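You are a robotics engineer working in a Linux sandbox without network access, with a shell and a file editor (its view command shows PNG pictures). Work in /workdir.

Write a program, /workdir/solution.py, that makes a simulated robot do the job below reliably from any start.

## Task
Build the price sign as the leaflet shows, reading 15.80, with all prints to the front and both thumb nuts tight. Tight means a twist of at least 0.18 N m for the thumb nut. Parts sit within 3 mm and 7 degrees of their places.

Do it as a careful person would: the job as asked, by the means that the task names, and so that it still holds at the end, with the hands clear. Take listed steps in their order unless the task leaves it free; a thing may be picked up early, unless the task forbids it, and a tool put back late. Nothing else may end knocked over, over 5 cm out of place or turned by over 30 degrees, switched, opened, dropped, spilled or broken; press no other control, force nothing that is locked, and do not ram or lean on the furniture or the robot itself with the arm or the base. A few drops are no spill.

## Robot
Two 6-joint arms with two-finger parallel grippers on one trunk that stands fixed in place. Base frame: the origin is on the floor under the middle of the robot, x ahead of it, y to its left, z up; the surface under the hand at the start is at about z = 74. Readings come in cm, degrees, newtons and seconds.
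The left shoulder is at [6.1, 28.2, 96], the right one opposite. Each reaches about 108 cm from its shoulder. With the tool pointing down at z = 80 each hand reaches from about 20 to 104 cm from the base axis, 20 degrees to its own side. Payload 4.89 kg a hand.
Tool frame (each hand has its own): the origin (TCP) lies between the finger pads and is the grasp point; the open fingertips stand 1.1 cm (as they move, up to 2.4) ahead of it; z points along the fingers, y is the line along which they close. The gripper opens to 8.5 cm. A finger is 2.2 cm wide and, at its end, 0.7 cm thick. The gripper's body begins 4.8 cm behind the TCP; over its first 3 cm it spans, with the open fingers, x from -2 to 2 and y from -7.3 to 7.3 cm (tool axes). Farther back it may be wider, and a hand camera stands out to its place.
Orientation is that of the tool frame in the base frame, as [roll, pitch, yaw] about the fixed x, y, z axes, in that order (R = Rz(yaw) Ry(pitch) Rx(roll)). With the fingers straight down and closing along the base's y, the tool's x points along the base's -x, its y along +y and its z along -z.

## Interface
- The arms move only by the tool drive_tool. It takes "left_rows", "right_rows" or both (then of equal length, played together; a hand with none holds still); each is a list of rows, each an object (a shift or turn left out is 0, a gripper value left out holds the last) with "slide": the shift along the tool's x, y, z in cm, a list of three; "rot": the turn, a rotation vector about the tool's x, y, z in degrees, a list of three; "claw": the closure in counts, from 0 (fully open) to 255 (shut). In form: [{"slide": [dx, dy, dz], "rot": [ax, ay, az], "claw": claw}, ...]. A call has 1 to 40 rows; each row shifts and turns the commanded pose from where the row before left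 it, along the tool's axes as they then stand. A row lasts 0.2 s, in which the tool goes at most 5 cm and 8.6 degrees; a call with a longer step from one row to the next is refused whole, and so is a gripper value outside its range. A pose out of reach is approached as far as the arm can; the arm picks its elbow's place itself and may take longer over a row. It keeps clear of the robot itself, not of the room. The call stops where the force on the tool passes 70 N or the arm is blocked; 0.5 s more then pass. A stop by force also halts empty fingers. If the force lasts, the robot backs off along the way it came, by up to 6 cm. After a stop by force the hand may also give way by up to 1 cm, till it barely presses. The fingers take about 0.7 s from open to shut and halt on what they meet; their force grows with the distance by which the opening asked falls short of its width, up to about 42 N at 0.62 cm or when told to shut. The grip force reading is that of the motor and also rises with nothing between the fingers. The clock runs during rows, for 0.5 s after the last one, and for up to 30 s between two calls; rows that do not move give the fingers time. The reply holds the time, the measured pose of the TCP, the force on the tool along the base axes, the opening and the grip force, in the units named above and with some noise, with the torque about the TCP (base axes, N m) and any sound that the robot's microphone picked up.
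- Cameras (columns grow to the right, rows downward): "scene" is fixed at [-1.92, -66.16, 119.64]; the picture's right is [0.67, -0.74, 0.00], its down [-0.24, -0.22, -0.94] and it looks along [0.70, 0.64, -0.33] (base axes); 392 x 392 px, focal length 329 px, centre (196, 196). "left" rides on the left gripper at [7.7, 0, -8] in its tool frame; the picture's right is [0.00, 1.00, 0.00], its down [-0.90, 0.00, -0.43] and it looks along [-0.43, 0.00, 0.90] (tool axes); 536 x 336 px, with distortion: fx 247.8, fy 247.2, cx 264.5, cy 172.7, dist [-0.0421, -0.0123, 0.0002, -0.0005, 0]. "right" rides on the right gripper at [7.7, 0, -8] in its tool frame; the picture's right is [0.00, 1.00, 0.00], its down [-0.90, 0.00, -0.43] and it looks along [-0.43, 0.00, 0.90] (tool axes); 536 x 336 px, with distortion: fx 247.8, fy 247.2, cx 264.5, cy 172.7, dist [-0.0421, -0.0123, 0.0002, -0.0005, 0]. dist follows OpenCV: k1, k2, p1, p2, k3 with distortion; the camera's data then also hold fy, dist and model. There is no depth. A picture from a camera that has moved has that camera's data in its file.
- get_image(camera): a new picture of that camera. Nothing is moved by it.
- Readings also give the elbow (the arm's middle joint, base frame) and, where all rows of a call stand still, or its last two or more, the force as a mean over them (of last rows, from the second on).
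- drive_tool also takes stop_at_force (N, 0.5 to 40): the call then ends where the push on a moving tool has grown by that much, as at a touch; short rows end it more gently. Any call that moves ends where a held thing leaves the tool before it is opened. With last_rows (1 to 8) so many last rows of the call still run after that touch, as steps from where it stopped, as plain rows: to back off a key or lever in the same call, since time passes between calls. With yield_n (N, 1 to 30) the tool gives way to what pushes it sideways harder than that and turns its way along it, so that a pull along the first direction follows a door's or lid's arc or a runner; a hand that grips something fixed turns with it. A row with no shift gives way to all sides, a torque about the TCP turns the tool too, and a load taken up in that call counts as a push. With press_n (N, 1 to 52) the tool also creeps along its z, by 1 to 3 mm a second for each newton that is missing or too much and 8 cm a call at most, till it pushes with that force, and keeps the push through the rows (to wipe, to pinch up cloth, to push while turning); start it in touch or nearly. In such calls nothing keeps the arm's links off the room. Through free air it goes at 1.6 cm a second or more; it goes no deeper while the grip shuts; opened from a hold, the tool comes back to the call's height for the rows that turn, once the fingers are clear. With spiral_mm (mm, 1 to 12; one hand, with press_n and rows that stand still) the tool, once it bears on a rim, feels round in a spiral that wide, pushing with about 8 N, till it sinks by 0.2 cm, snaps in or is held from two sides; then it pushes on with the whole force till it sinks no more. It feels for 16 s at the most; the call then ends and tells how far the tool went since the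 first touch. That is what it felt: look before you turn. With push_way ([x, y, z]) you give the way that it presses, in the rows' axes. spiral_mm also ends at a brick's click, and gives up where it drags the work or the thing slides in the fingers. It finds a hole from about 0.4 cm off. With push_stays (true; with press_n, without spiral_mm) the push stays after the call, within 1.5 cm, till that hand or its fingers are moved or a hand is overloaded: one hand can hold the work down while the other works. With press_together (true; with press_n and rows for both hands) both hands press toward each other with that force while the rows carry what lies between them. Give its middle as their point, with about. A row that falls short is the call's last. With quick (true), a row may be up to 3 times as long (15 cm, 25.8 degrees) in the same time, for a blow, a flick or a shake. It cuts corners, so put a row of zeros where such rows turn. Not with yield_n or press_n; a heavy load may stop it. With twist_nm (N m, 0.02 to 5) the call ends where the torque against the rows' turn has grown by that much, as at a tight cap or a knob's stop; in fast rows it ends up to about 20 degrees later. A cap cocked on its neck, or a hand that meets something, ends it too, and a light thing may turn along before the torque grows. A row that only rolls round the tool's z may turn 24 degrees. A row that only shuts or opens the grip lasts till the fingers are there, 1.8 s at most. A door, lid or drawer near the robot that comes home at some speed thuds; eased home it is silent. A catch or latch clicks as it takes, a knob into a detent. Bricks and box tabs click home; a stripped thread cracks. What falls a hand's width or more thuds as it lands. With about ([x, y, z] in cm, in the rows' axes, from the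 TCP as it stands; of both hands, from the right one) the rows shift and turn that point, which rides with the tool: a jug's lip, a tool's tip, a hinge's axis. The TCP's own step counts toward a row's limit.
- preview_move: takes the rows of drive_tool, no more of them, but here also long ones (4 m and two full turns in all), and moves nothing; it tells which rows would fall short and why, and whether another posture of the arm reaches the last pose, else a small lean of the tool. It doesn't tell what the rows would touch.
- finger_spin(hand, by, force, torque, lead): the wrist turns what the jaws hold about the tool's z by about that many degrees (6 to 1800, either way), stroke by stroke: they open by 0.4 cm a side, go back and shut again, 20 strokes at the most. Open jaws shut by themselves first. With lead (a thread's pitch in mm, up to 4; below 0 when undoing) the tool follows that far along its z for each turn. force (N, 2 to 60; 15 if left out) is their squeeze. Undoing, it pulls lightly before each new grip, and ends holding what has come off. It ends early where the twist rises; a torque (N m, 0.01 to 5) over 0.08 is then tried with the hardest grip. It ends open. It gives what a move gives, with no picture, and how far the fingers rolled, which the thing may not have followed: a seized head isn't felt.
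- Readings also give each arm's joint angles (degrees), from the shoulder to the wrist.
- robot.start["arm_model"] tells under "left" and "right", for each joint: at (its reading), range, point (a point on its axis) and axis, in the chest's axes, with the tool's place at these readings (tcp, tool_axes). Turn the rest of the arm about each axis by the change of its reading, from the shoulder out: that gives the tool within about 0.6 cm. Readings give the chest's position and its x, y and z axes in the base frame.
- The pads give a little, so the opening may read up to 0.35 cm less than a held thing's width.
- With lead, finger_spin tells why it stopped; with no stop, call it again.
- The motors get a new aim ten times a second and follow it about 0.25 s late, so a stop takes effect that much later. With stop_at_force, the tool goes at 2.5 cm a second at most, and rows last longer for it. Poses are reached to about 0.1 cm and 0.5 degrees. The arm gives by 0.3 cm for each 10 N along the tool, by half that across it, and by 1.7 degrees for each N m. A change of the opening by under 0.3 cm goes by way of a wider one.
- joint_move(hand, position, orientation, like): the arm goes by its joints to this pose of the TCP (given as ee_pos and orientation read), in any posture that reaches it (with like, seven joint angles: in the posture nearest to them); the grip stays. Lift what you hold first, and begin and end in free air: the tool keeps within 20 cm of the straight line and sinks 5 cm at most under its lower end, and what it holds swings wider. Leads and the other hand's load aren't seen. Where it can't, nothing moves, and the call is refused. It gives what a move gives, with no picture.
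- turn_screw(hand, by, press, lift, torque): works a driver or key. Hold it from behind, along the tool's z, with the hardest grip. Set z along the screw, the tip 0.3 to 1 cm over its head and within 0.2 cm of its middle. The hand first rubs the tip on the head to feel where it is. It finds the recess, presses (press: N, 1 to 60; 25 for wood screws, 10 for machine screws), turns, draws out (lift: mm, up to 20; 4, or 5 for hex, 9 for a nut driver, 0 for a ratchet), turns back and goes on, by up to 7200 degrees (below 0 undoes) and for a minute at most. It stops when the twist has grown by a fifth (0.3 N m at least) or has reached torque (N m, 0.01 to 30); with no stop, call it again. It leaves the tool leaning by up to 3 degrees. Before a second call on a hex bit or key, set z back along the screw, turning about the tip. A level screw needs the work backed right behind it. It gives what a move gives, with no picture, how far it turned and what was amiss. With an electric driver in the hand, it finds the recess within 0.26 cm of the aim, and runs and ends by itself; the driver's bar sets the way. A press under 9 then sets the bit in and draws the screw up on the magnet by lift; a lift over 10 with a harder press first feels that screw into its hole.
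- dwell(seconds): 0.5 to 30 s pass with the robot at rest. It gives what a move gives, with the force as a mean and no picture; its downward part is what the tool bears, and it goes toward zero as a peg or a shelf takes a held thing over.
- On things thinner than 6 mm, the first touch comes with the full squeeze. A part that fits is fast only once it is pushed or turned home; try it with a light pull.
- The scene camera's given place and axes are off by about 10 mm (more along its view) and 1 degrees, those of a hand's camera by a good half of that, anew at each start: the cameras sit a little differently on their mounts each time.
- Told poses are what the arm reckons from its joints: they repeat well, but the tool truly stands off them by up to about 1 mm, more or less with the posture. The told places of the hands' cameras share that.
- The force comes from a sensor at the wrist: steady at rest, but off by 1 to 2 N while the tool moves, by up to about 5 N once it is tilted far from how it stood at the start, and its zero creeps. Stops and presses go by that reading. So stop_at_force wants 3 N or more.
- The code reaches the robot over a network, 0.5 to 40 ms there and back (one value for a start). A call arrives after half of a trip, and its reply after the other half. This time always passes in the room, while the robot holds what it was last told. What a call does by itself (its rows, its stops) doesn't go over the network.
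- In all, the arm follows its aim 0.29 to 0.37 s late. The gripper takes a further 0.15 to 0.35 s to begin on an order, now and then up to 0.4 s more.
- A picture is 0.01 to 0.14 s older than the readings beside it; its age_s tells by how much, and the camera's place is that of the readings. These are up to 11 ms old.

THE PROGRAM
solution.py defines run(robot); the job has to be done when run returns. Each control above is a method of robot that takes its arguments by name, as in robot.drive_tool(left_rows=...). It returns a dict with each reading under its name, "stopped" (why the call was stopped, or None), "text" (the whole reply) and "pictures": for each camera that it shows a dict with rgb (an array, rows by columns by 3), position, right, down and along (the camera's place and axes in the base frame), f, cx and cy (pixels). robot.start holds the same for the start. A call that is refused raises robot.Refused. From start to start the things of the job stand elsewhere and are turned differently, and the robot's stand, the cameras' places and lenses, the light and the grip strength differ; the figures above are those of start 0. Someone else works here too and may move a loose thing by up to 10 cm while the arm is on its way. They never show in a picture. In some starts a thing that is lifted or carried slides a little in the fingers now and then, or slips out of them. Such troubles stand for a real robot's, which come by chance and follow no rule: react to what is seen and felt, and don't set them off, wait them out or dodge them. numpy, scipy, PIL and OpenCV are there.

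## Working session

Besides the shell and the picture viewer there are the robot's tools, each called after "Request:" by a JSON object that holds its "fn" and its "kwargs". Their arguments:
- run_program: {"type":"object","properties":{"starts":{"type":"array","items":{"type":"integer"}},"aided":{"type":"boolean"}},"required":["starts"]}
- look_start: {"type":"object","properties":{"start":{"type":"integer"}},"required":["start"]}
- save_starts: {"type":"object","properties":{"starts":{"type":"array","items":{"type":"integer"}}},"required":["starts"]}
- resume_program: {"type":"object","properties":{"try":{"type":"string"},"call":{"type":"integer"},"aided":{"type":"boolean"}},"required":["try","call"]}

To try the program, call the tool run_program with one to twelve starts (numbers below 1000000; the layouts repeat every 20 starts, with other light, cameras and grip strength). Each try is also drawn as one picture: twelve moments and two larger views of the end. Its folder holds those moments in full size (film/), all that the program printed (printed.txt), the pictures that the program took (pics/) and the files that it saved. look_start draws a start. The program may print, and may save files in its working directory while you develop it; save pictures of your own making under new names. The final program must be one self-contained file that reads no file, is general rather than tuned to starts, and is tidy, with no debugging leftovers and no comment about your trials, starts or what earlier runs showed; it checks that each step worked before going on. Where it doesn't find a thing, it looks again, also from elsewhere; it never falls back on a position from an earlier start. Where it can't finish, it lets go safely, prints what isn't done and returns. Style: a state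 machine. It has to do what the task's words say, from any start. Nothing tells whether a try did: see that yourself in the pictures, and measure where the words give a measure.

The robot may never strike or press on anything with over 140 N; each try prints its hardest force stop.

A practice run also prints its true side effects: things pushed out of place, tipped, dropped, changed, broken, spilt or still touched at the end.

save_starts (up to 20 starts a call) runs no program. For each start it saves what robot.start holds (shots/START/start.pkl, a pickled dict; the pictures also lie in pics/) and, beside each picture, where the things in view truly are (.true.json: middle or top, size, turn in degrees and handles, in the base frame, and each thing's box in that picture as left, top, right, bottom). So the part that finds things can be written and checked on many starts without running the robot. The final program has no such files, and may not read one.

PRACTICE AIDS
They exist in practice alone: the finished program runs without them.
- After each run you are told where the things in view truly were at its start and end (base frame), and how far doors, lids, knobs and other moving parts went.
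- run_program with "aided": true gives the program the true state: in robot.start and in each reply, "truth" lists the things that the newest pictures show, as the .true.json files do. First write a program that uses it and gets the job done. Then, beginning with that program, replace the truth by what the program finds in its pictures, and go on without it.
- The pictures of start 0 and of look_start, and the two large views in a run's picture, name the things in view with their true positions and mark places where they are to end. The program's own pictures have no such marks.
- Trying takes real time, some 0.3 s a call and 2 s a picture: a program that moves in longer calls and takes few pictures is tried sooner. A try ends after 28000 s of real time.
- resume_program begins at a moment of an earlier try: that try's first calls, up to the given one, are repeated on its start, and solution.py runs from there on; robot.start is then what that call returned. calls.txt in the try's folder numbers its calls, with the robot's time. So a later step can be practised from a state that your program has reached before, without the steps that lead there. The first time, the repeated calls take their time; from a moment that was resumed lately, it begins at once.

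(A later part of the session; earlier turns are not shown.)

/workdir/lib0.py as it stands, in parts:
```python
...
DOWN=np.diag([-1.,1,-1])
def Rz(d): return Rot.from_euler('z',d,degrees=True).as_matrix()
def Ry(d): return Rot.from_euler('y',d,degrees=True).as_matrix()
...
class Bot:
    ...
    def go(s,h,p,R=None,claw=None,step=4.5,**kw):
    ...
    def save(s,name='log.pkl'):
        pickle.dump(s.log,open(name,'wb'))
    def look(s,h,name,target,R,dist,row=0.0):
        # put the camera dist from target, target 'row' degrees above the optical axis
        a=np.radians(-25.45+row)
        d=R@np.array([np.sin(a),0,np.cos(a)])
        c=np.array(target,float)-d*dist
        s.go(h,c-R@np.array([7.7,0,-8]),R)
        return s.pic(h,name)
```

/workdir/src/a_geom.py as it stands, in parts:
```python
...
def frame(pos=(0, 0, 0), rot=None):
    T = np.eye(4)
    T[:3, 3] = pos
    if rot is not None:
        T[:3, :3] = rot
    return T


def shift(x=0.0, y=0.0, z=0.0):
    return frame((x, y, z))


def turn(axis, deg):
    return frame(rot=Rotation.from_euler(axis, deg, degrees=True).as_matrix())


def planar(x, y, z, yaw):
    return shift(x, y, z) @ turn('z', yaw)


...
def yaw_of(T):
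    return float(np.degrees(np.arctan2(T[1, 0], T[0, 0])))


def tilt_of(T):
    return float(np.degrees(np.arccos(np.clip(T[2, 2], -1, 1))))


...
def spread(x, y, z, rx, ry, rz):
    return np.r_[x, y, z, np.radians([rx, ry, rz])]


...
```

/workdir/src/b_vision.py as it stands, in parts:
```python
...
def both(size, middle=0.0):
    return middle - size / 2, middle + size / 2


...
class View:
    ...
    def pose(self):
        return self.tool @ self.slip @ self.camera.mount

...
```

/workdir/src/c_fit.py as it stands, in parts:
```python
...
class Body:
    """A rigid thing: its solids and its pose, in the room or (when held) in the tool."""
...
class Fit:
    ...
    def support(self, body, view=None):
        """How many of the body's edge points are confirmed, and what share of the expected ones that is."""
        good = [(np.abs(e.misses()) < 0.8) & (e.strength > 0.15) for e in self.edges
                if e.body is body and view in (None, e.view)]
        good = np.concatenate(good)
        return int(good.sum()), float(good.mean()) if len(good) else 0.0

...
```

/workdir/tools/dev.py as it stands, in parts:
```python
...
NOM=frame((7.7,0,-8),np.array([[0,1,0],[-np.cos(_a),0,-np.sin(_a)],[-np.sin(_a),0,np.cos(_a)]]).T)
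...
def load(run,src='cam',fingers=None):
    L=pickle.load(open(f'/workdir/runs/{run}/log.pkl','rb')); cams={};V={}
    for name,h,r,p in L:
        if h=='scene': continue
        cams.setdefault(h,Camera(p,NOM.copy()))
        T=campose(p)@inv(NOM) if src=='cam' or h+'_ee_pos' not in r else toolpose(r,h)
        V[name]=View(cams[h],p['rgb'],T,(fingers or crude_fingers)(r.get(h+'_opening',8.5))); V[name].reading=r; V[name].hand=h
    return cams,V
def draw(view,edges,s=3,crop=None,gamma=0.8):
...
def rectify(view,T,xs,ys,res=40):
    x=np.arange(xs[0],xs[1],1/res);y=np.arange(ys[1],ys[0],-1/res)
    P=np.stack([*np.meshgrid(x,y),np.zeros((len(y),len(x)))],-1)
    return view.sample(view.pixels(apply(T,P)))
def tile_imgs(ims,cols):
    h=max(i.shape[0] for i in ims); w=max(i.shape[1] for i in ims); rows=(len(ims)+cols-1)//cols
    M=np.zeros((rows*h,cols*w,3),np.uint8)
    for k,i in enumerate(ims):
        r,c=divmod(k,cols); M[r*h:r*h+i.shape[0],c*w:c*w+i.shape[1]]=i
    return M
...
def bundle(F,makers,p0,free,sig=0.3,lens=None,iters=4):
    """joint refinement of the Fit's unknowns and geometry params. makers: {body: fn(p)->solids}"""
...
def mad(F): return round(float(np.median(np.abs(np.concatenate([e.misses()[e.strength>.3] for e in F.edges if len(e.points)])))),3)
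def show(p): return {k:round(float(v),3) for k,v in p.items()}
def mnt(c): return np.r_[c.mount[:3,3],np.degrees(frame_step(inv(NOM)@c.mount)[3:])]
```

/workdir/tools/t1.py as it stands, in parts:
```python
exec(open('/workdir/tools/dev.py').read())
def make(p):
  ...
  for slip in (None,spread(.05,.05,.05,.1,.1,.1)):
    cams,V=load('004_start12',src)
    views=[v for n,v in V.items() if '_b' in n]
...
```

View /workdir/v/a.png

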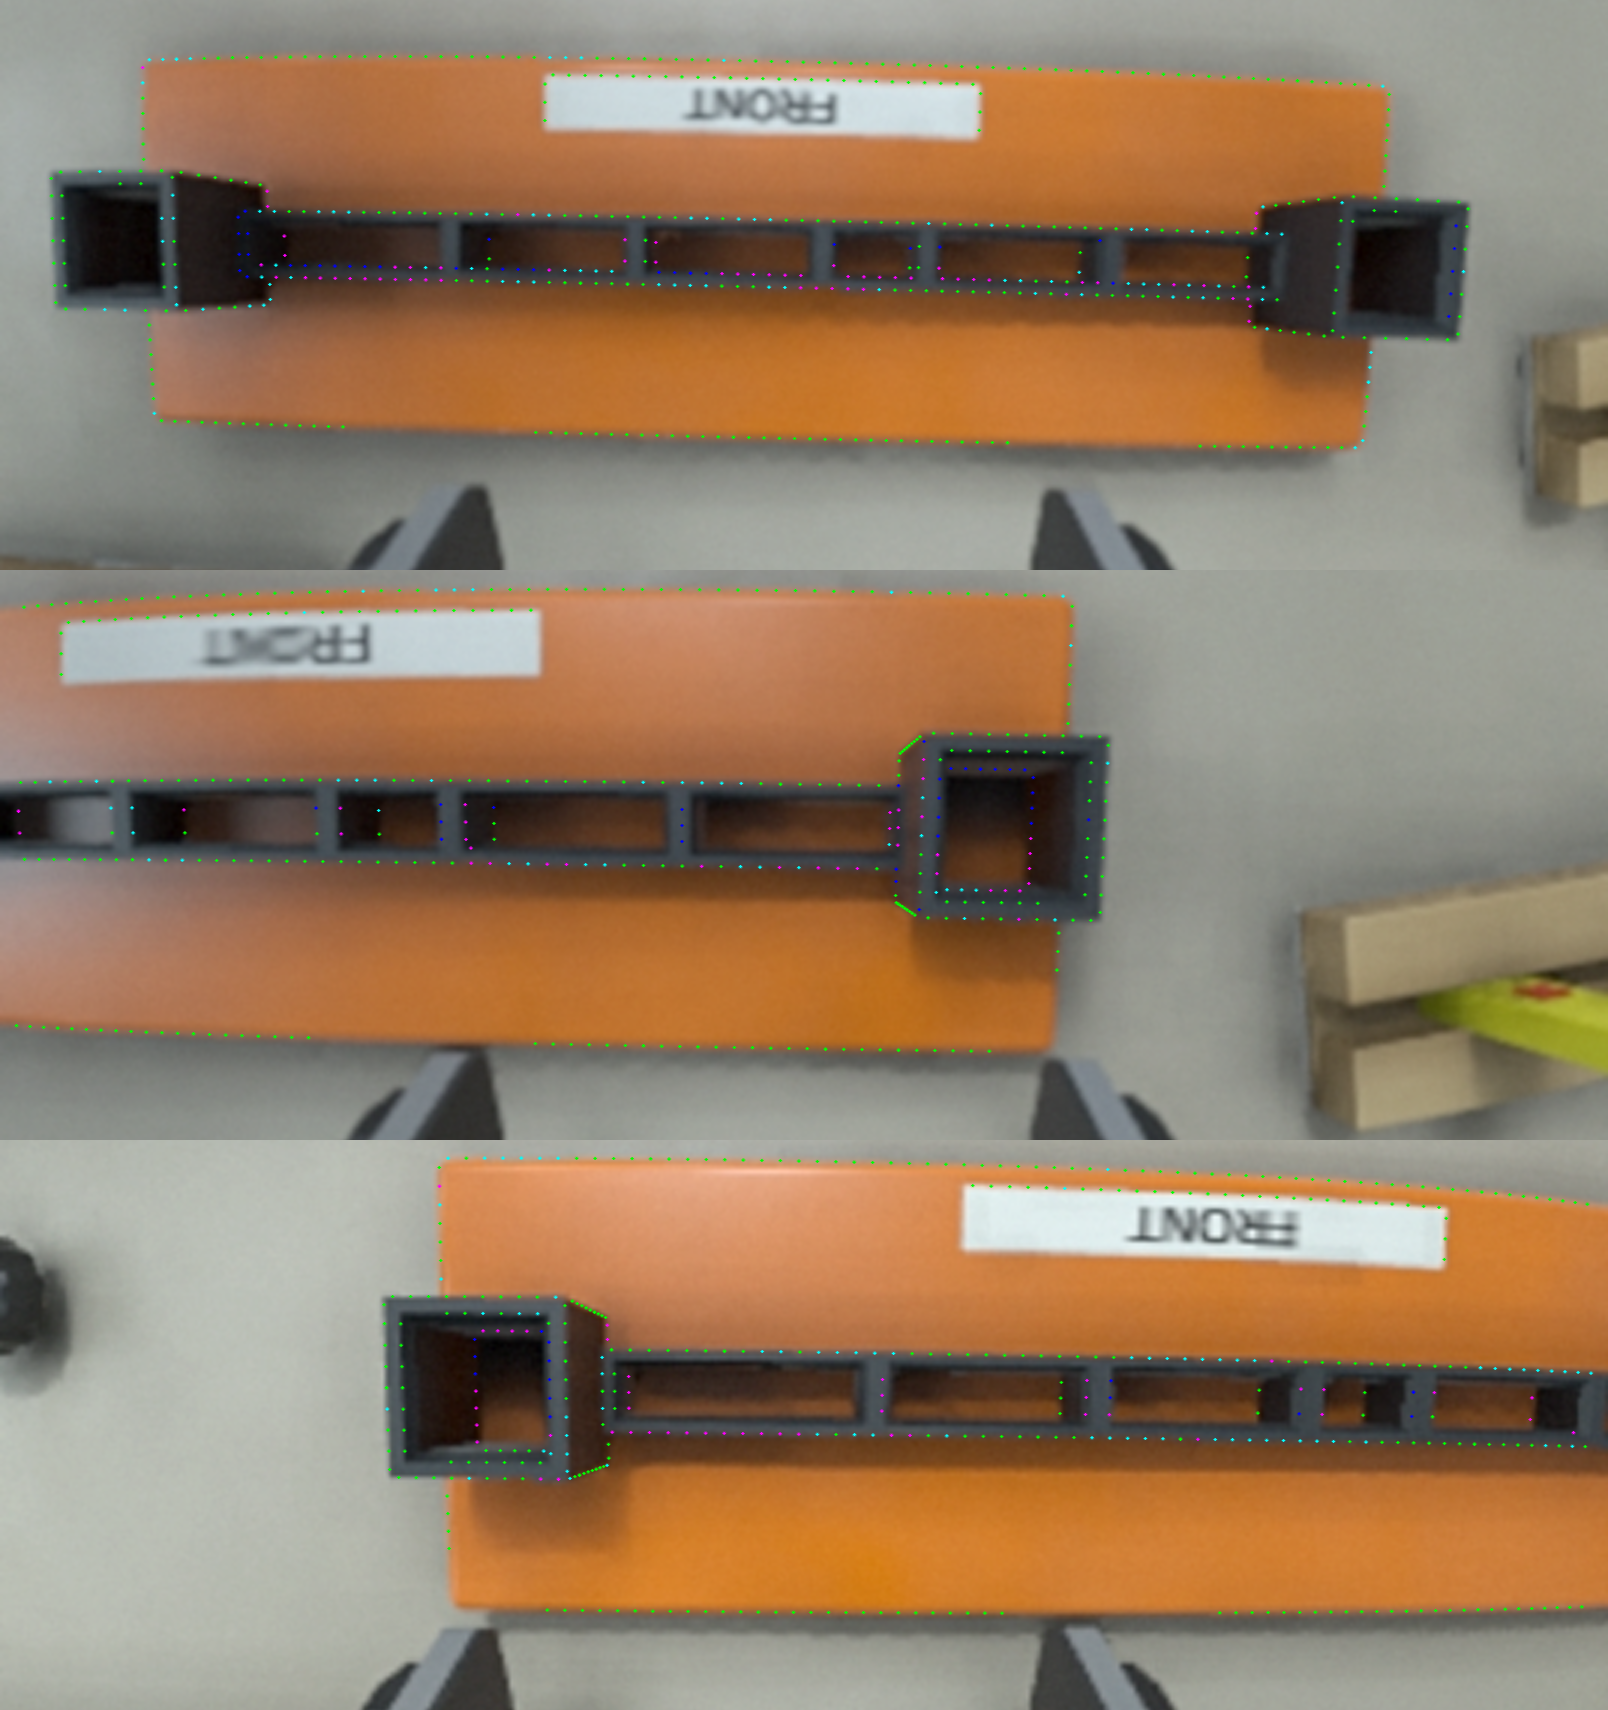

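```bash
cd /workdir; cat > tools/t2.py <<'E'
exec(open('/workdir/tools/dev.py').read())
def make(p):
    S=[box('orange',both(p['L']),both(p['W'],p['oy']),(p['z0'],p['H'])),box('white',both(p['ll']),both(p['lw'],p['ly']),(p['lz']-0.01,p['lz']))]
    for s in(-1,1):
        S+=[box('black',both(p['so'],s*p['sx']),both(p['so']),(p['H2'],p['sh'])), box('unknown',both(2.2,s*p['sx']),both(2.2),(p['sh']-0.1,p['sh']+.01))]
    S+=[box('black',both(23.4),both(p['pw']),(p['H2'],p['ph'])),box('unknown',both(23.8),both(0.8),(p['ph']-0.1,p['ph']+.01))]
    return S
p=dict(L=30.25,W=8.88,H=1.5,H2=1.5,z0=0.3,oy=0,lz=1.65,ll=10,lw=1.25,ly=-3.41,so=2.86,sx=13.3,sh=4.4,pw=1.48,ph=2.8,df=0,dcx=0,dcy=0)
cams,V=load('004_start12','tool')
views=[v for n,v in V.items() if '_b' in n]
base=Body(make(p),planar(48.4,0.6,74,-85.4))
lens={c:(c.focal.copy(),c.centre.copy()) for c in cams.values()}
F=Fit(views,{base:spread(2,2,.01,.01,.01,5)},mount=spread(1,1,1,2,2,2),reaches=(16,10,6,3),spacing=6)
for ex in ([],['df','dcx','dcy']):
  for it in range(3):
    for v in views: v.slip=np.eye(4)
    F=Fit(views,{base:spread(2,2,.1,.1,.1,5)},mount=spread(1,1,1,2,2,2),slip=spread(.03,.03,.03,.06,.06,.06),reaches=(2.5,),spacing=4)
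    p=bundle(F,{base:make},p,['L','W','H','H2','oy','z0','lz','ll','lw','ly','so','sx','pw','ph']+ex,lens=lens)
  print(F.support(base),'mad',mad(F),'base',base.pose[:3,3],yaw_of(base.pose),tilt_of(base.pose)); print([mnt(c) for c in cams.values()]); print(show(p))
  if not ex:
    ims=[]
    for z in (p['ph'],4.4,4.1):
        R=np.array([rectify(v,base.pose@shift(z=z),(-15.5,15.5),(-1.8,1.8),60) for v in views if np.linalg.norm(v.pose[:3,3]-base.pose[:3,3])<27])
        im=np.median(R,0); ims.append(im)
    for z,im in zip((2.8,),ims):
        g=im[...,2]; row=g[108-15:108+15].mean(0); x=np.arange(len(row))/60-15.5
        d=np.gradient(row); from scipy.signal import find_peaks
        print('rise',x[find_peaks(d,height=0.6,distance=15)[0]]); print('fall',x[find_peaks(-d,height=0.6,distance=15)[0]])
        col=g[:,int((15.5+3)*60):int((15.5+6)*60)].mean(1); y=1.8-np.arange(len(col))/60; d=np.gradient(col)
        print('y',y[find_peaks(np.abs(d),height=0.4,distance=8)[0]])
    M=np.vstack(ims); M=(255*np.clip(M/140,0,1)**0.8).astype(np.uint8)[...,::-1].copy()
    for X in range(-15,16): cv2.line(M,(int((X+15.5)*60),0),(int((X+15.5)*60),12),(255,255,255)); cv2.putText(M,str(X),(int((X+15.5)*60)-8,28),0,.45,(255,255,255))
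    cv2.imwrite('v/a.png',M)
E
python3 tools/t2.py
```

```text
(13936, 0.9548475505310038) mad 0.156 base [48.413  0.642 73.925] -85.39089881648576 0.008569401120328233
[array([ 7.744,  0.448, -8.017, -0.007, -0.148, -0.47 ]), array([ 7.957,  0.208, -8.119, -0.541,  0.681, -0.134])]
{'L': 30.263, 'W': 8.898, 'H': 1.493, 'H2': 1.655, 'z0': 0.446, 'oy': -0.024, 'lz': 1.696, 'll': 10.053, 'lw': 1.246, 'ly': -3.403, 'so': 2.866, 'sx': 13.302, 'sh': 4.4, 'pw': 1.479, 'ph': 2.769, 'df': 0.0, 'dcx': 0.0, 'dcy': 0.0}
rise [-13.75  -13.433 -13.15  -12.817 -11.833  -8.033  -3.933  -1.633   2.483   6.55   11.467  13.133  15.4  ]
fall [-14.967 -13.033 -11.517  -7.617  -3.517  -3.2    -1.217  -0.95    2.867   3.117   7.033  11.717  12.767  13.317  13.833]
y [ 0.817  0.55   0.367  0.2   -0.35  -0.533 -0.85 ]
(13937, 0.9543275814845248) mad 0.155 base [48.413  0.639 73.924] -85.3900394843835 0.027254023996436057
[array([ 7.733,  0.429, -7.955,  0.108, -0.221, -0.467]), array([ 7.945,  0.191, -8.057, -0.427,  0.606, -0.133])]
{'L': 30.304, 'W': 8.909, 'H': 1.496, 'H2': 1.657, 'z0': 0.445, 'oy': -0.024, 'lz': 1.696, 'll': 10.066, 'lw': 1.248, 'ly': -3.407, 'so': 2.868, 'sx': 13.316, 'sh': 4.4, 'pw': 1.48, 'ph': 2.771, 'df': -0.381, 'dcx': -0.057, 'dcy': -0.074}
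```

View /workdir/v/a.png

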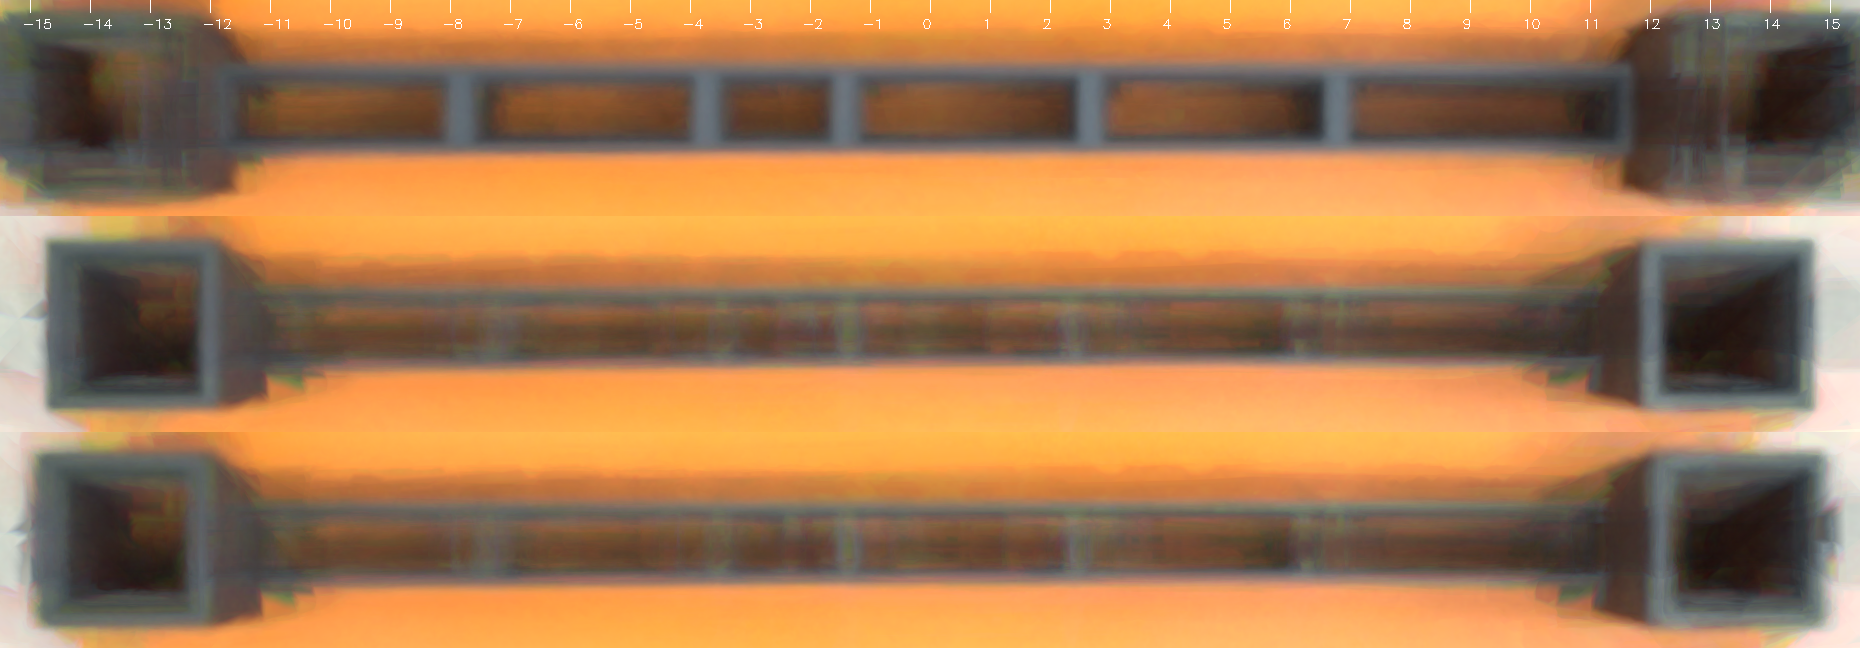

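```bash
cd /workdir
cat lib0.py > solution.py; cat >> solution.py <<'E'
def run(robot):
    b=Bot(robot)
    h='right'
    b.go('left',[45,45,110],DOWN)
    def ring(name,c,yaw0,specs,up=None):
        for k,(yaw,tilt,d,off) in enumerate(specs):
            cc=np.array(c)+Rz(yaw0)@np.array([0,off,0])
            b.look(h,f'{name}{k}',cc,Rz(yaw0+yaw)@Ry(tilt)@DOWN,d,10)
        p,R=b.pose(h); b.go(h,[p[0],p[1],max(p[2],100)])
    ring('post',[42.7,-37.4,91],-37,[(0,15,15,0),(0,15,13,3.5),(0,15,13,-3.5),(0,-25,16,0),(40,0,18,0),(90,0,17,0),(90,-25,17,0),(-40,0,18,0),(-80,0,17,0),(0,0,26,0)])
    b.go(h,[42,-15,102],DOWN)
    ring('nut',[36.5,-16,75],0,[(0,15,14,0),(0,-20,13,0),(60,0,16,0),(-60,0,16,0)])
    ring('board',[61.3,-22.1,79],5,[(0,10,24,0),(0,-30,22,0),(0,-30,18,9),(0,15,19,9),(45,0,24,0),(90,0,22,0),(90,0,19,9)])
    b.go(h,[65,-10,100],DOWN)
    ring('rail',[74.3,-4,75.5],0,[(0,10,18,0),(0,10,14,-12),(0,-25,15,-12),(0,10,14,0),(0,-25,15,0),(0,0,15,11),(60,0,16,-12),(90,0,16,-12),(90,0,16,0),(90,-25,14,-11),(-60,0,18,-10)])
    b.go(h,[45,-40,110],DOWN)
    h='left'
    ring('rack',[47.3,34.4,79],14,[(0,10,22,0),(0,-30,20,0),(0,-30,17,8),(0,-30,17,-8),(45,0,22,0),(90,0,20,0),(150,-20,22,0)])
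    b.go(h,[55,30,102],Rz(70)@DOWN); b.go(h,[55,30,102],DOWN)
    ring('far',[62.9,24,79],-5,[(0,10,22,0),(0,-20,20,0),(-90,0,20,0)])
    b.go(h,[65,25,100],DOWN)
    ring('star',[76.4,20.2,80],-13,[(0,10,17,0),(0,-30,15,0),(40,-20,17,0),(90,0,17,0),(-40,-20,17,0),(-90,0,17,0)])
    b.save()
E
```

```text
(no output)
```

Request:
{"fn": "run_program", "kwargs": {"starts": [12], "aided": true}}

```text
start 12: the program ran to its end; ended at 124 s after 110 calls; force stops 0; side effects: none; picture: runs/005_start12/film.png
truly, at the start (base frame, cm): sign base middle [48.4, 0.6, 76.2], turned -85.0 degrees; number one tile middle [48.1, 31.2, 78.3], turned -76.0 degrees; number five tile middle [62.0, 14.1, 78.3], turned -95.0 degrees; decimal point tile middle [49.7, 24.8, 78.3], turned -76.0 degrees; number eight tile middle [63.8, 33.8, 78.3], turned -95.0 degrees; number zero tile middle [46.5, 37.6, 78.3], turned -76.0 degrees; unit tile middle [63.3, 27.3, 78.3], turned -95.0 degrees; grooved post middle [44.8, -34.5, 84.0], turned -127.0 degrees; grooved post middle [40.6, -40.2, 84.0], turned 53.0 degrees; middle bar middle [79.5, 0.3, 74.7], turned -85.0 degrees; name board middle [61.3, -22.1, 78.4], turned -85.0 degrees; top rail middle [74.3, -4.0, 75.3], turned 90.0 degrees; offer star middle [76.4, 20.2, 79.2], turned -103.0 degrees; thumb nut middle [36.5, -16.0, 74.8], turned -41.0 degrees; thumb nut middle [48.4, -25.3, 74.8], turned 136.0 degrees; number six tile middle [44.9, 44.0, 78.3], turned -76.0 degrees
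truly, at the end (base frame, cm): sign base middle [48.4, 0.6, 76.2], turned -85.0 degrees; number one tile middle [48.1, 31.2, 78.3], turned -76.0 degrees; number five tile middle [62.0, 14.1, 78.3], turned -95.0 degrees; decimal point tile middle [49.7, 24.8, 78.3], turned -76.0 degrees; number eight tile middle [63.8, 33.8, 78.3], turned -95.0 degrees; number zero tile middle [46.5, 37.6, 78.3], turned -76.0 degrees; unit tile middle [63.3, 27.3, 78.3], turned -95.0 degrees; grooved post middle [44.8, -34.5, 84.0], turned -127.0 degrees; grooved post middle [40.6, -40.2, 84.0], turned 53.0 degrees; middle bar middle [79.5, 0.3, 74.7], turned -85.0 degrees; name board middle [61.3, -22.1, 78.4], turned -85.0 degrees; top rail middle [74.3, -4.0, 75.3], turned 90.0 degrees; offer star middle [76.4, 20.2, 79.2], turned -103.0 degrees; thumb nut middle [36.5, -16.0, 74.8], turned -41.0 degrees; thumb nut middle [48.4, -25.3, 74.8], turned 136.0 degrees; star holder middle [76.4, 20.2, 75.0], turned -103.0 degrees
```

```bash
cd /workdir; cat >> tools/dev.py <<'E'
M12={'right':[7.744,.448,-8.017,-.007,-.148,-.47],'left':[7.957,.208,-8.119,-.541,.681,-.134]}
def setmount(cams,M=M12):
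    for h,c in cams.items(): c.mount=frame(M[h][:3],NOM[:3,:3]@Rotation.from_rotvec(M[h][3:],degrees=True).as_matrix())
def gridimg(im,xs,ys,res,gain=1.0,gamma=0.8,label=''):
    M=(255*np.clip(im*gain/255,0,1)**gamma).astype(np.uint8)[...,::-1].copy()
    for X in np.arange(np.ceil(xs[0]),xs[1]): u=int((X-xs[0])*res); cv2.line(M,(u,0),(u,10),(255,0,0)); cv2.putText(M,str(int(X)),(u-4,22),0,.4,(255,0,0))
    for Y in np.arange(np.ceil(ys[0]),ys[1]): v=int((ys[1]-Y)*res); cv2.line(M,(0,v),(10,v),(255,0,0)); cv2.putText(M,str(int(Y)),(12,v+4),0,.4,(255,0,0))
    cv2.putText(M,label,(30,M.shape[0]-6),0,.45,(0,255,0)); return M
def rect(v,T,xs,ys,res,**k): return gridimg(rectify(v,T,xs,ys,res),xs,ys,res,**k)
UP=turn('x',90)
E
cat > tools/t3.py <<'E'
exec(open('/workdir/tools/dev.py').read())
cams,V=load('005_start12','tool'); setmount(cams)
P=planar(42.7,-37.35,74,-127)
ims=[rect(V[n],P@shift(-3.55*s,0,16.75),(-2.5,2.5),(-2,2),75,label=n) for n,s in(('post1',1),('post2',-1),('post0',1),('post9',1))]
ims+=[rect(V['post3'],P@shift(-3.55,0,18)@UP,(-2.5,2.5),(-2,2),75,label='stud'),rect(V['post6'],P@shift(-3.55,0,18)@turn('z',90)@UP,(-2.5,2.5),(-2,2),75)]
N=planar(36.5,-16,74,0)
ims+=[rect(V['nut0'],N@shift(z=1.55),(-2.5,2.5),(-2,2),75,gain=2),rect(V['nut1'],N@shift(z=0.8)@turn('z',-90)@UP,(-2.5,2.5),(-2,2),75,gain=2)]
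R=planar(74.3,-4,74,-90)
ims+=[rect(V['rail1'],R@shift(13.3,0,1.35),(-2.5,2.5),(-2,2),75),rect(V['rail2'],R@shift(13.3,0,1.35),(-2.5,2.5),(-2,2),75),rect(V['rail3'],R@shift(0,0,2.55),(-2.5,2.5),(-2,2),75,gain=1.6),rect(V['rail8'],R@shift(0,0,2.55),(-2.5,2.5),(-2,2),75,gain=1.6)]
B=planar(79.5,0.3,74,-85)
ims+=[rect(V[n],B@shift(12.5,0,1.35),(-2.5,2.5),(-2,2),75,gain=1.6,label=n) for n in('rail1','rail6','rail7')]
ims+=[rect(V['star1'],planar(76.4,20.2,74,-103)@shift(0,-.2,0)@UP,(-5,5),(1.9,9.9),37.5)]
cv2.imwrite('v/a.png',tile_imgs(ims,4))
E
python3 tools/t3.py
```

```text
(no output)
```

View /workdir/v/a.png

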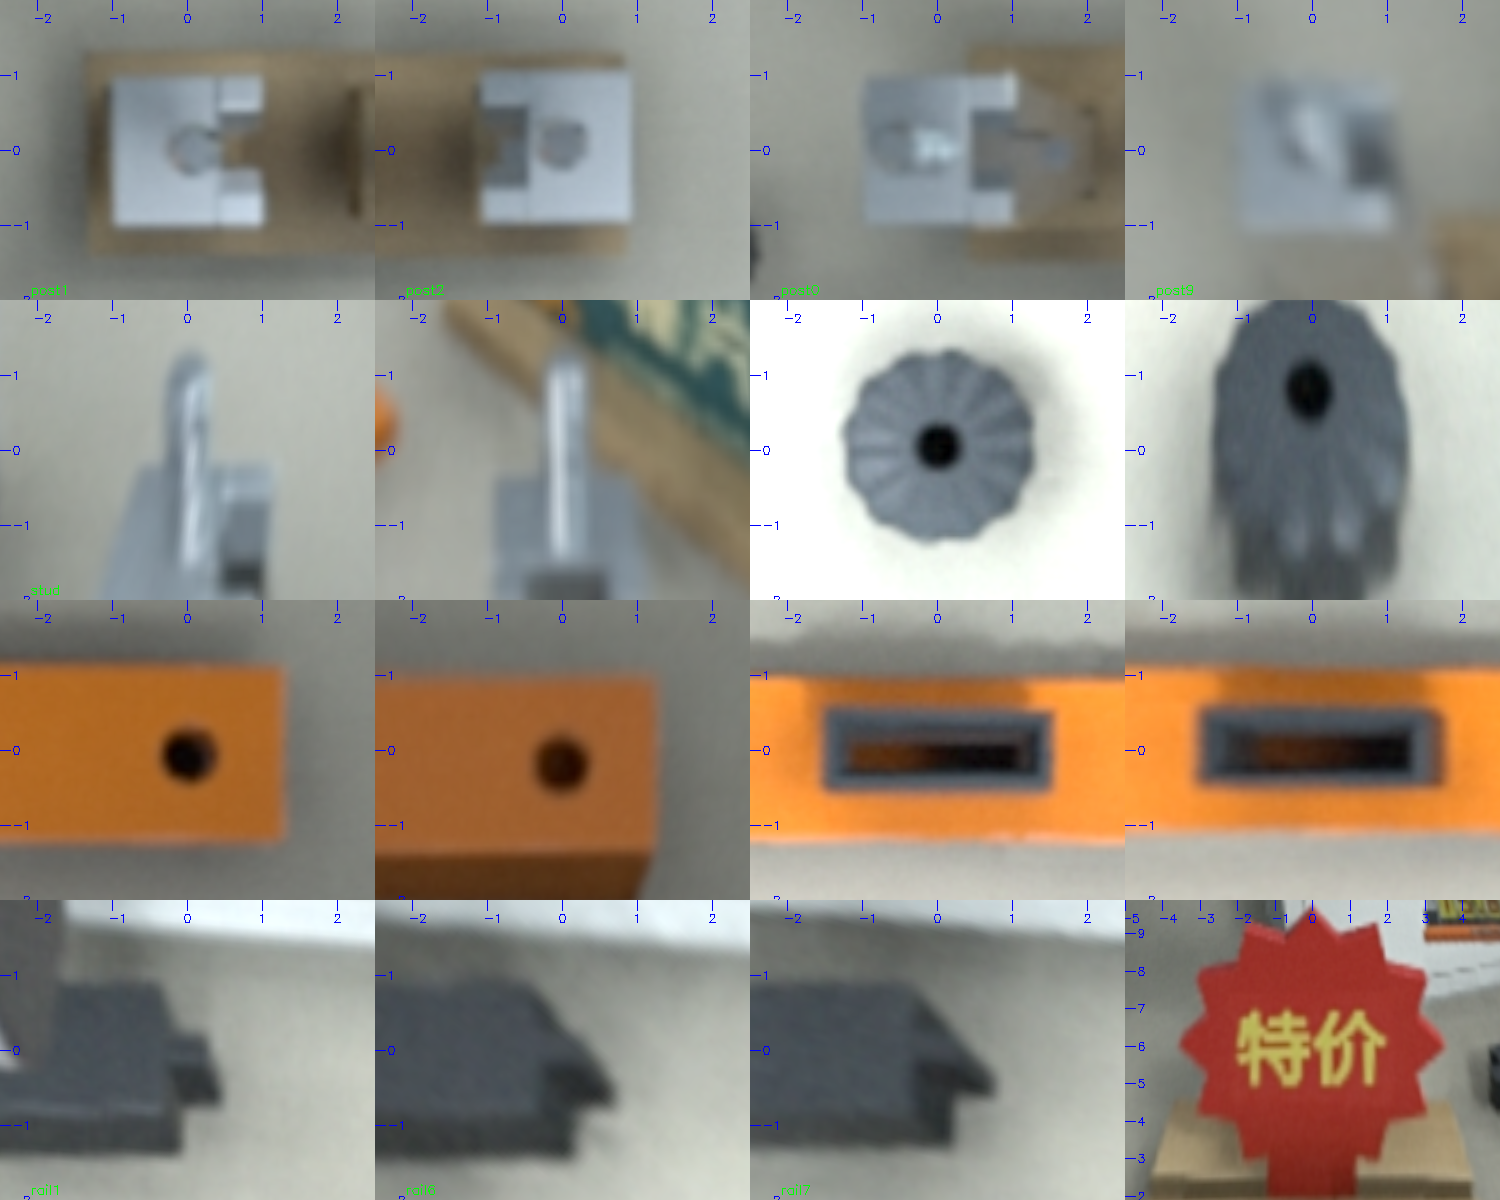

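```bash
cd /workdir; cat > tools/t4.py <<'E'
exec(open('/workdir/tools/dev.py').read())
cams,V=load('005_start12','tool'); setmount(cams)
def vs(*pre): return [v for n,v in V.items() if n.rstrip('0123456789') in pre]
FL=spread(.5,.5,.05,.05,.05,3); SL=spread(.03,.03,.03,.06,.06,.06)
ims=[]
def go(name,views,bodies,p,free,others=(),show_=(),crop=None):
    for b,mk in bodies.items(): b.solids=mk(p)
    for it in range(3):
        for v in views: v.slip=np.eye(4)
        F=Fit(views,{b:FL for b in bodies},others,slip=SL,reaches=(5,3) if it==0 else (2.5,),spacing=3)
        p=bundle(F,bodies,p,free)
    print(name,'mad',mad(F),[(F.support(b)[0],round(F.support(b)[1],2),np.round(b.pose[:3,3],2).tolist(),round(yaw_of(b.pose),1)) for b in bodies]); print('  ',show(p))
    for i in show_: ims.append(draw(views[i],F.edges,2,crop))
def rail(p): return [box('orange',both(p['L']),both(p['W']),(p['z0'],p['H'])),box('black',both(p['a']),both(p['b']),(p['H'],p['t'])),box('unknown',both(2.4),both(.5),(2.5,2.61))]+[rod('hole',s*p['hx'],0,p['hr'],(p['H']-.01,p['H']+.01)) for s in(-1,1)]
def bar(p): return [box('black',both(p['bl']),both(p['bw']),(p['bz'],p['bh'])),box('black',both(p['tl']),both(p['tw']),(p['t0'],p['t1']))]
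p=dict(L=29.2,W=2.4,H=1.4,z0=0,a=3.05,b=1.1,t=2.6,hx=13.3,hr=.35,bl=24.4,bw=1.8,bh=1.4,bz=0,tl=25.6,tw=.4,t0=0.,t1=1.4)
go('rail+bar',vs('rail'),{Body([],planar(74.3,-4,74,90)):rail,Body([],planar(79.5,.3,74,-85)):bar},p,list(p),show_=(2,9),crop=(0,40,536,260))
def nut(p): return [rod('black',0,0,p['r'],(p['z0'],p['z1'])),rod('black',0,0,p['r2'],(0,p['z0'])),rod('hole',0,0,p['hr'],(p['z2']-.01,p['z2']+.01))]
p=dict(r=1.27,z0=.5,z1=1.5,r2=1.0,hr=.3,z2=1.6)
go('nut',vs('nut'),{Body([],planar(36.5,-16,74,0)):nut},p,list(p),show_=(1,),crop=(0,40,536,260))
def slot(L):
    def f(p): return [box('wood',both(L+p['dl']),(s*p['i'],s*p['o']),(p['w0'],p['w1'])) for s in(-1,1)]+[box('unknown',both(L-.2),both(2*p['i']),(0,.8))]
    return f
def board(p): return [box('white',both(p['L']),both(p['T']),(0,p['H'])),box('teal',both(p['l']),(-p['T']/2-.01,-p['T']/2),(p['z0'],p['z1'])),box('unknown',both(23),(-.23,-.2),(1,6.2))]
p=dict(L=25.6,T=.4,H=7.2,l=24.4,z0=.4,z1=6.8,dl=0,i=.28,o=2.2,w0=0,w1=2)
go('board',vs('board'),{Body([],planar(61.3,-22.1,74.8,-85)):board,Body([],planar(61.3,-22.1,74,-85)):slot(24)},p,list(p),show_=(2,5),crop=(0,40,536,260))
def tile(w,m='yellow'):
    def f(p): return [box(m,both(w+p['dw']),both(p['T']),(0,p['H']))]
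    return f
p=dict(dw=0,T=.8,H=7,dl=0,i=.48,o=2.2,w0=0,w1=2)
go('rack',vs('rack'),{Body([],planar(48.1,31.2,74.8,-76)):tile(3.4),Body([],planar(49.7,24.8,74.8,-76)):tile(1.6),Body([],planar(46.5,37.6,74.8,-76)):tile(3.4),Body([],planar(44.9,44,74.8,-76)):tile(3.4),Body([],planar(47.3,34.4,74,-76)):slot(26)},p,list(p),show_=(2,6),crop=(0,40,536,260))
def star(p): return [box('red',both(p['a']),both(p['T']),both(p['a']),shift(z=p['c'])@turn('y',45+30*k)) for k in range(3)]+[box('red',both(p['w']),both(p['T']),(0,3))]
p=dict(a=5.09,T=.4,c=5.2,w=2.3,dl=0,i=.28,o=2.2,w0=0,w1=2)
go('star',vs('star'),{Body([],planar(76.4,20.2,74.8,-103)):star,Body([],planar(76.4,20.2,74,-103)):slot(9)},p,list(p),show_=(2,),crop=(0,40,536,260))
def post(p): return [box('steel',(-p['a'],p['g']),both(2*p['a']),(0,p['H'])),box('steel',(p['g'],p['a']),both(2*p['a']),(0,p['gb']))]+[box('steel',(p['g'],p['a']),(s*p['m'],s*p['a']),(p['gb'],p['H'])) for s in(-1,1)]+[rod('steel',0,0,.3,(p['H'],p['S']))]
def holder(p): return [box('wood',both(p['L']),both(p['W']),(p['z0'],p['h']))]+[box('wood',both(p['c'],s*p['cx']),both(p['c']),(p['h'],p['ch'])) for s in(-1,1)]
p=dict(a=1,g=.4,H=16,gb=7,m=.55,S=18.4,L=12,W=6,z0=0,h=.8,c=3.4,cx=3.5,ch=3)
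P=planar(42.7,-37.35,74,-127)
go('post',vs('post'),{Body([],P@shift(-3.5,0,.8)):post,Body([],P@shift(3.5,0,.8)@turn('z',180)):post,Body([],P):holder},p,list(p),show_=(0,6),crop=(0,0,536,220))
cv2.imwrite('v/a.png',tile_imgs(ims,2))
E
python3 tools/t4.py
```

```text
rail+bar mad 0.153 [(2918, 0.98, [74.33, -4.01, 73.99], 89.7), (2312, 0.9, [79.52, 0.35, 74.0], -84.9)]
   {'L': 29.174, 'W': 2.385, 'H': 1.157, 'z0': 0.063, 'a': 3.081, 'b': 1.069, 't': 2.541, 'hx': 13.307, 'hr': 0.36, 'bl': 24.355, 'bw': 1.782, 'bh': 1.3, 'bz': 0.087, 'tl': 25.543, 'tw': 0.364, 't0': 0.136, 't1': 1.32}
nut mad 0.223 [(242, 0.87, [36.51, -15.95, 74.0], -0.0)]
   {'r': 1.282, 'z0': 0.61, 'z1': 1.495, 'r2': 0.931, 'hr': 0.301, 'z2': 1.594}
board mad 0.173 [(738, 0.87, [61.29, -21.99, 74.8], -85.4), (838, 0.81, [61.3, -21.98, 74.0], -85.3)]
   {'L': 25.54, 'T': 0.424, 'H': 7.164, 'l': 24.288, 'z0': 0.398, 'z1': 6.966, 'dl': -0.046, 'i': 0.197, 'o': 2.196, 'w0': 0.0, 'w1': 1.868}
rack mad 0.232 [(264, 0.76, [48.13, 31.22, 74.81], -75.5), (197, 0.83, [49.74, 24.82, 74.79], -75.4), (263, 0.72, [46.5, 37.62, 74.8], -75.8), (284, 0.76, [44.87, 44.01, 74.8], -75.6), (1708, 0.88, [47.3, 34.43, 74.01], -75.8)]
   {'dw': -0.057, 'T': 0.796, 'H': 6.945, 'dl': -0.067, 'i': 0.458, 'o': 2.197, 'w0': 0.599, 'w1': 1.917}
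star mad 0.159 [(456, 0.82, [76.41, 20.22, 74.8], -103.4), (729, 0.97, [76.39, 20.22, 74.01], -103.2)]
   {'a': 5.016, 'T': 0.365, 'c': 5.175, 'w': 2.367, 'dl': -0.056, 'i': 0.221, 'o': 2.189, 'w0': 0.56, 'w1': 1.926}
post mad 0.202 [(634, 0.63, [44.87, -34.5, 74.79], -127.0), (624, 0.6, [40.69, -40.13, 74.8], 52.9), (747, 0.92, [42.76, -37.3, 74.0], -126.6)]
   {'a': 0.994, 'g': 0.413, 'H': 15.941, 'gb': 6.913, 'm': 0.525, 'S': 18.193, 'L': 11.968, 'W': 5.981, 'z0': 0.0, 'h': 0.705, 'c': 3.701, 'cx': 3.485, 'ch': 2.941}
```

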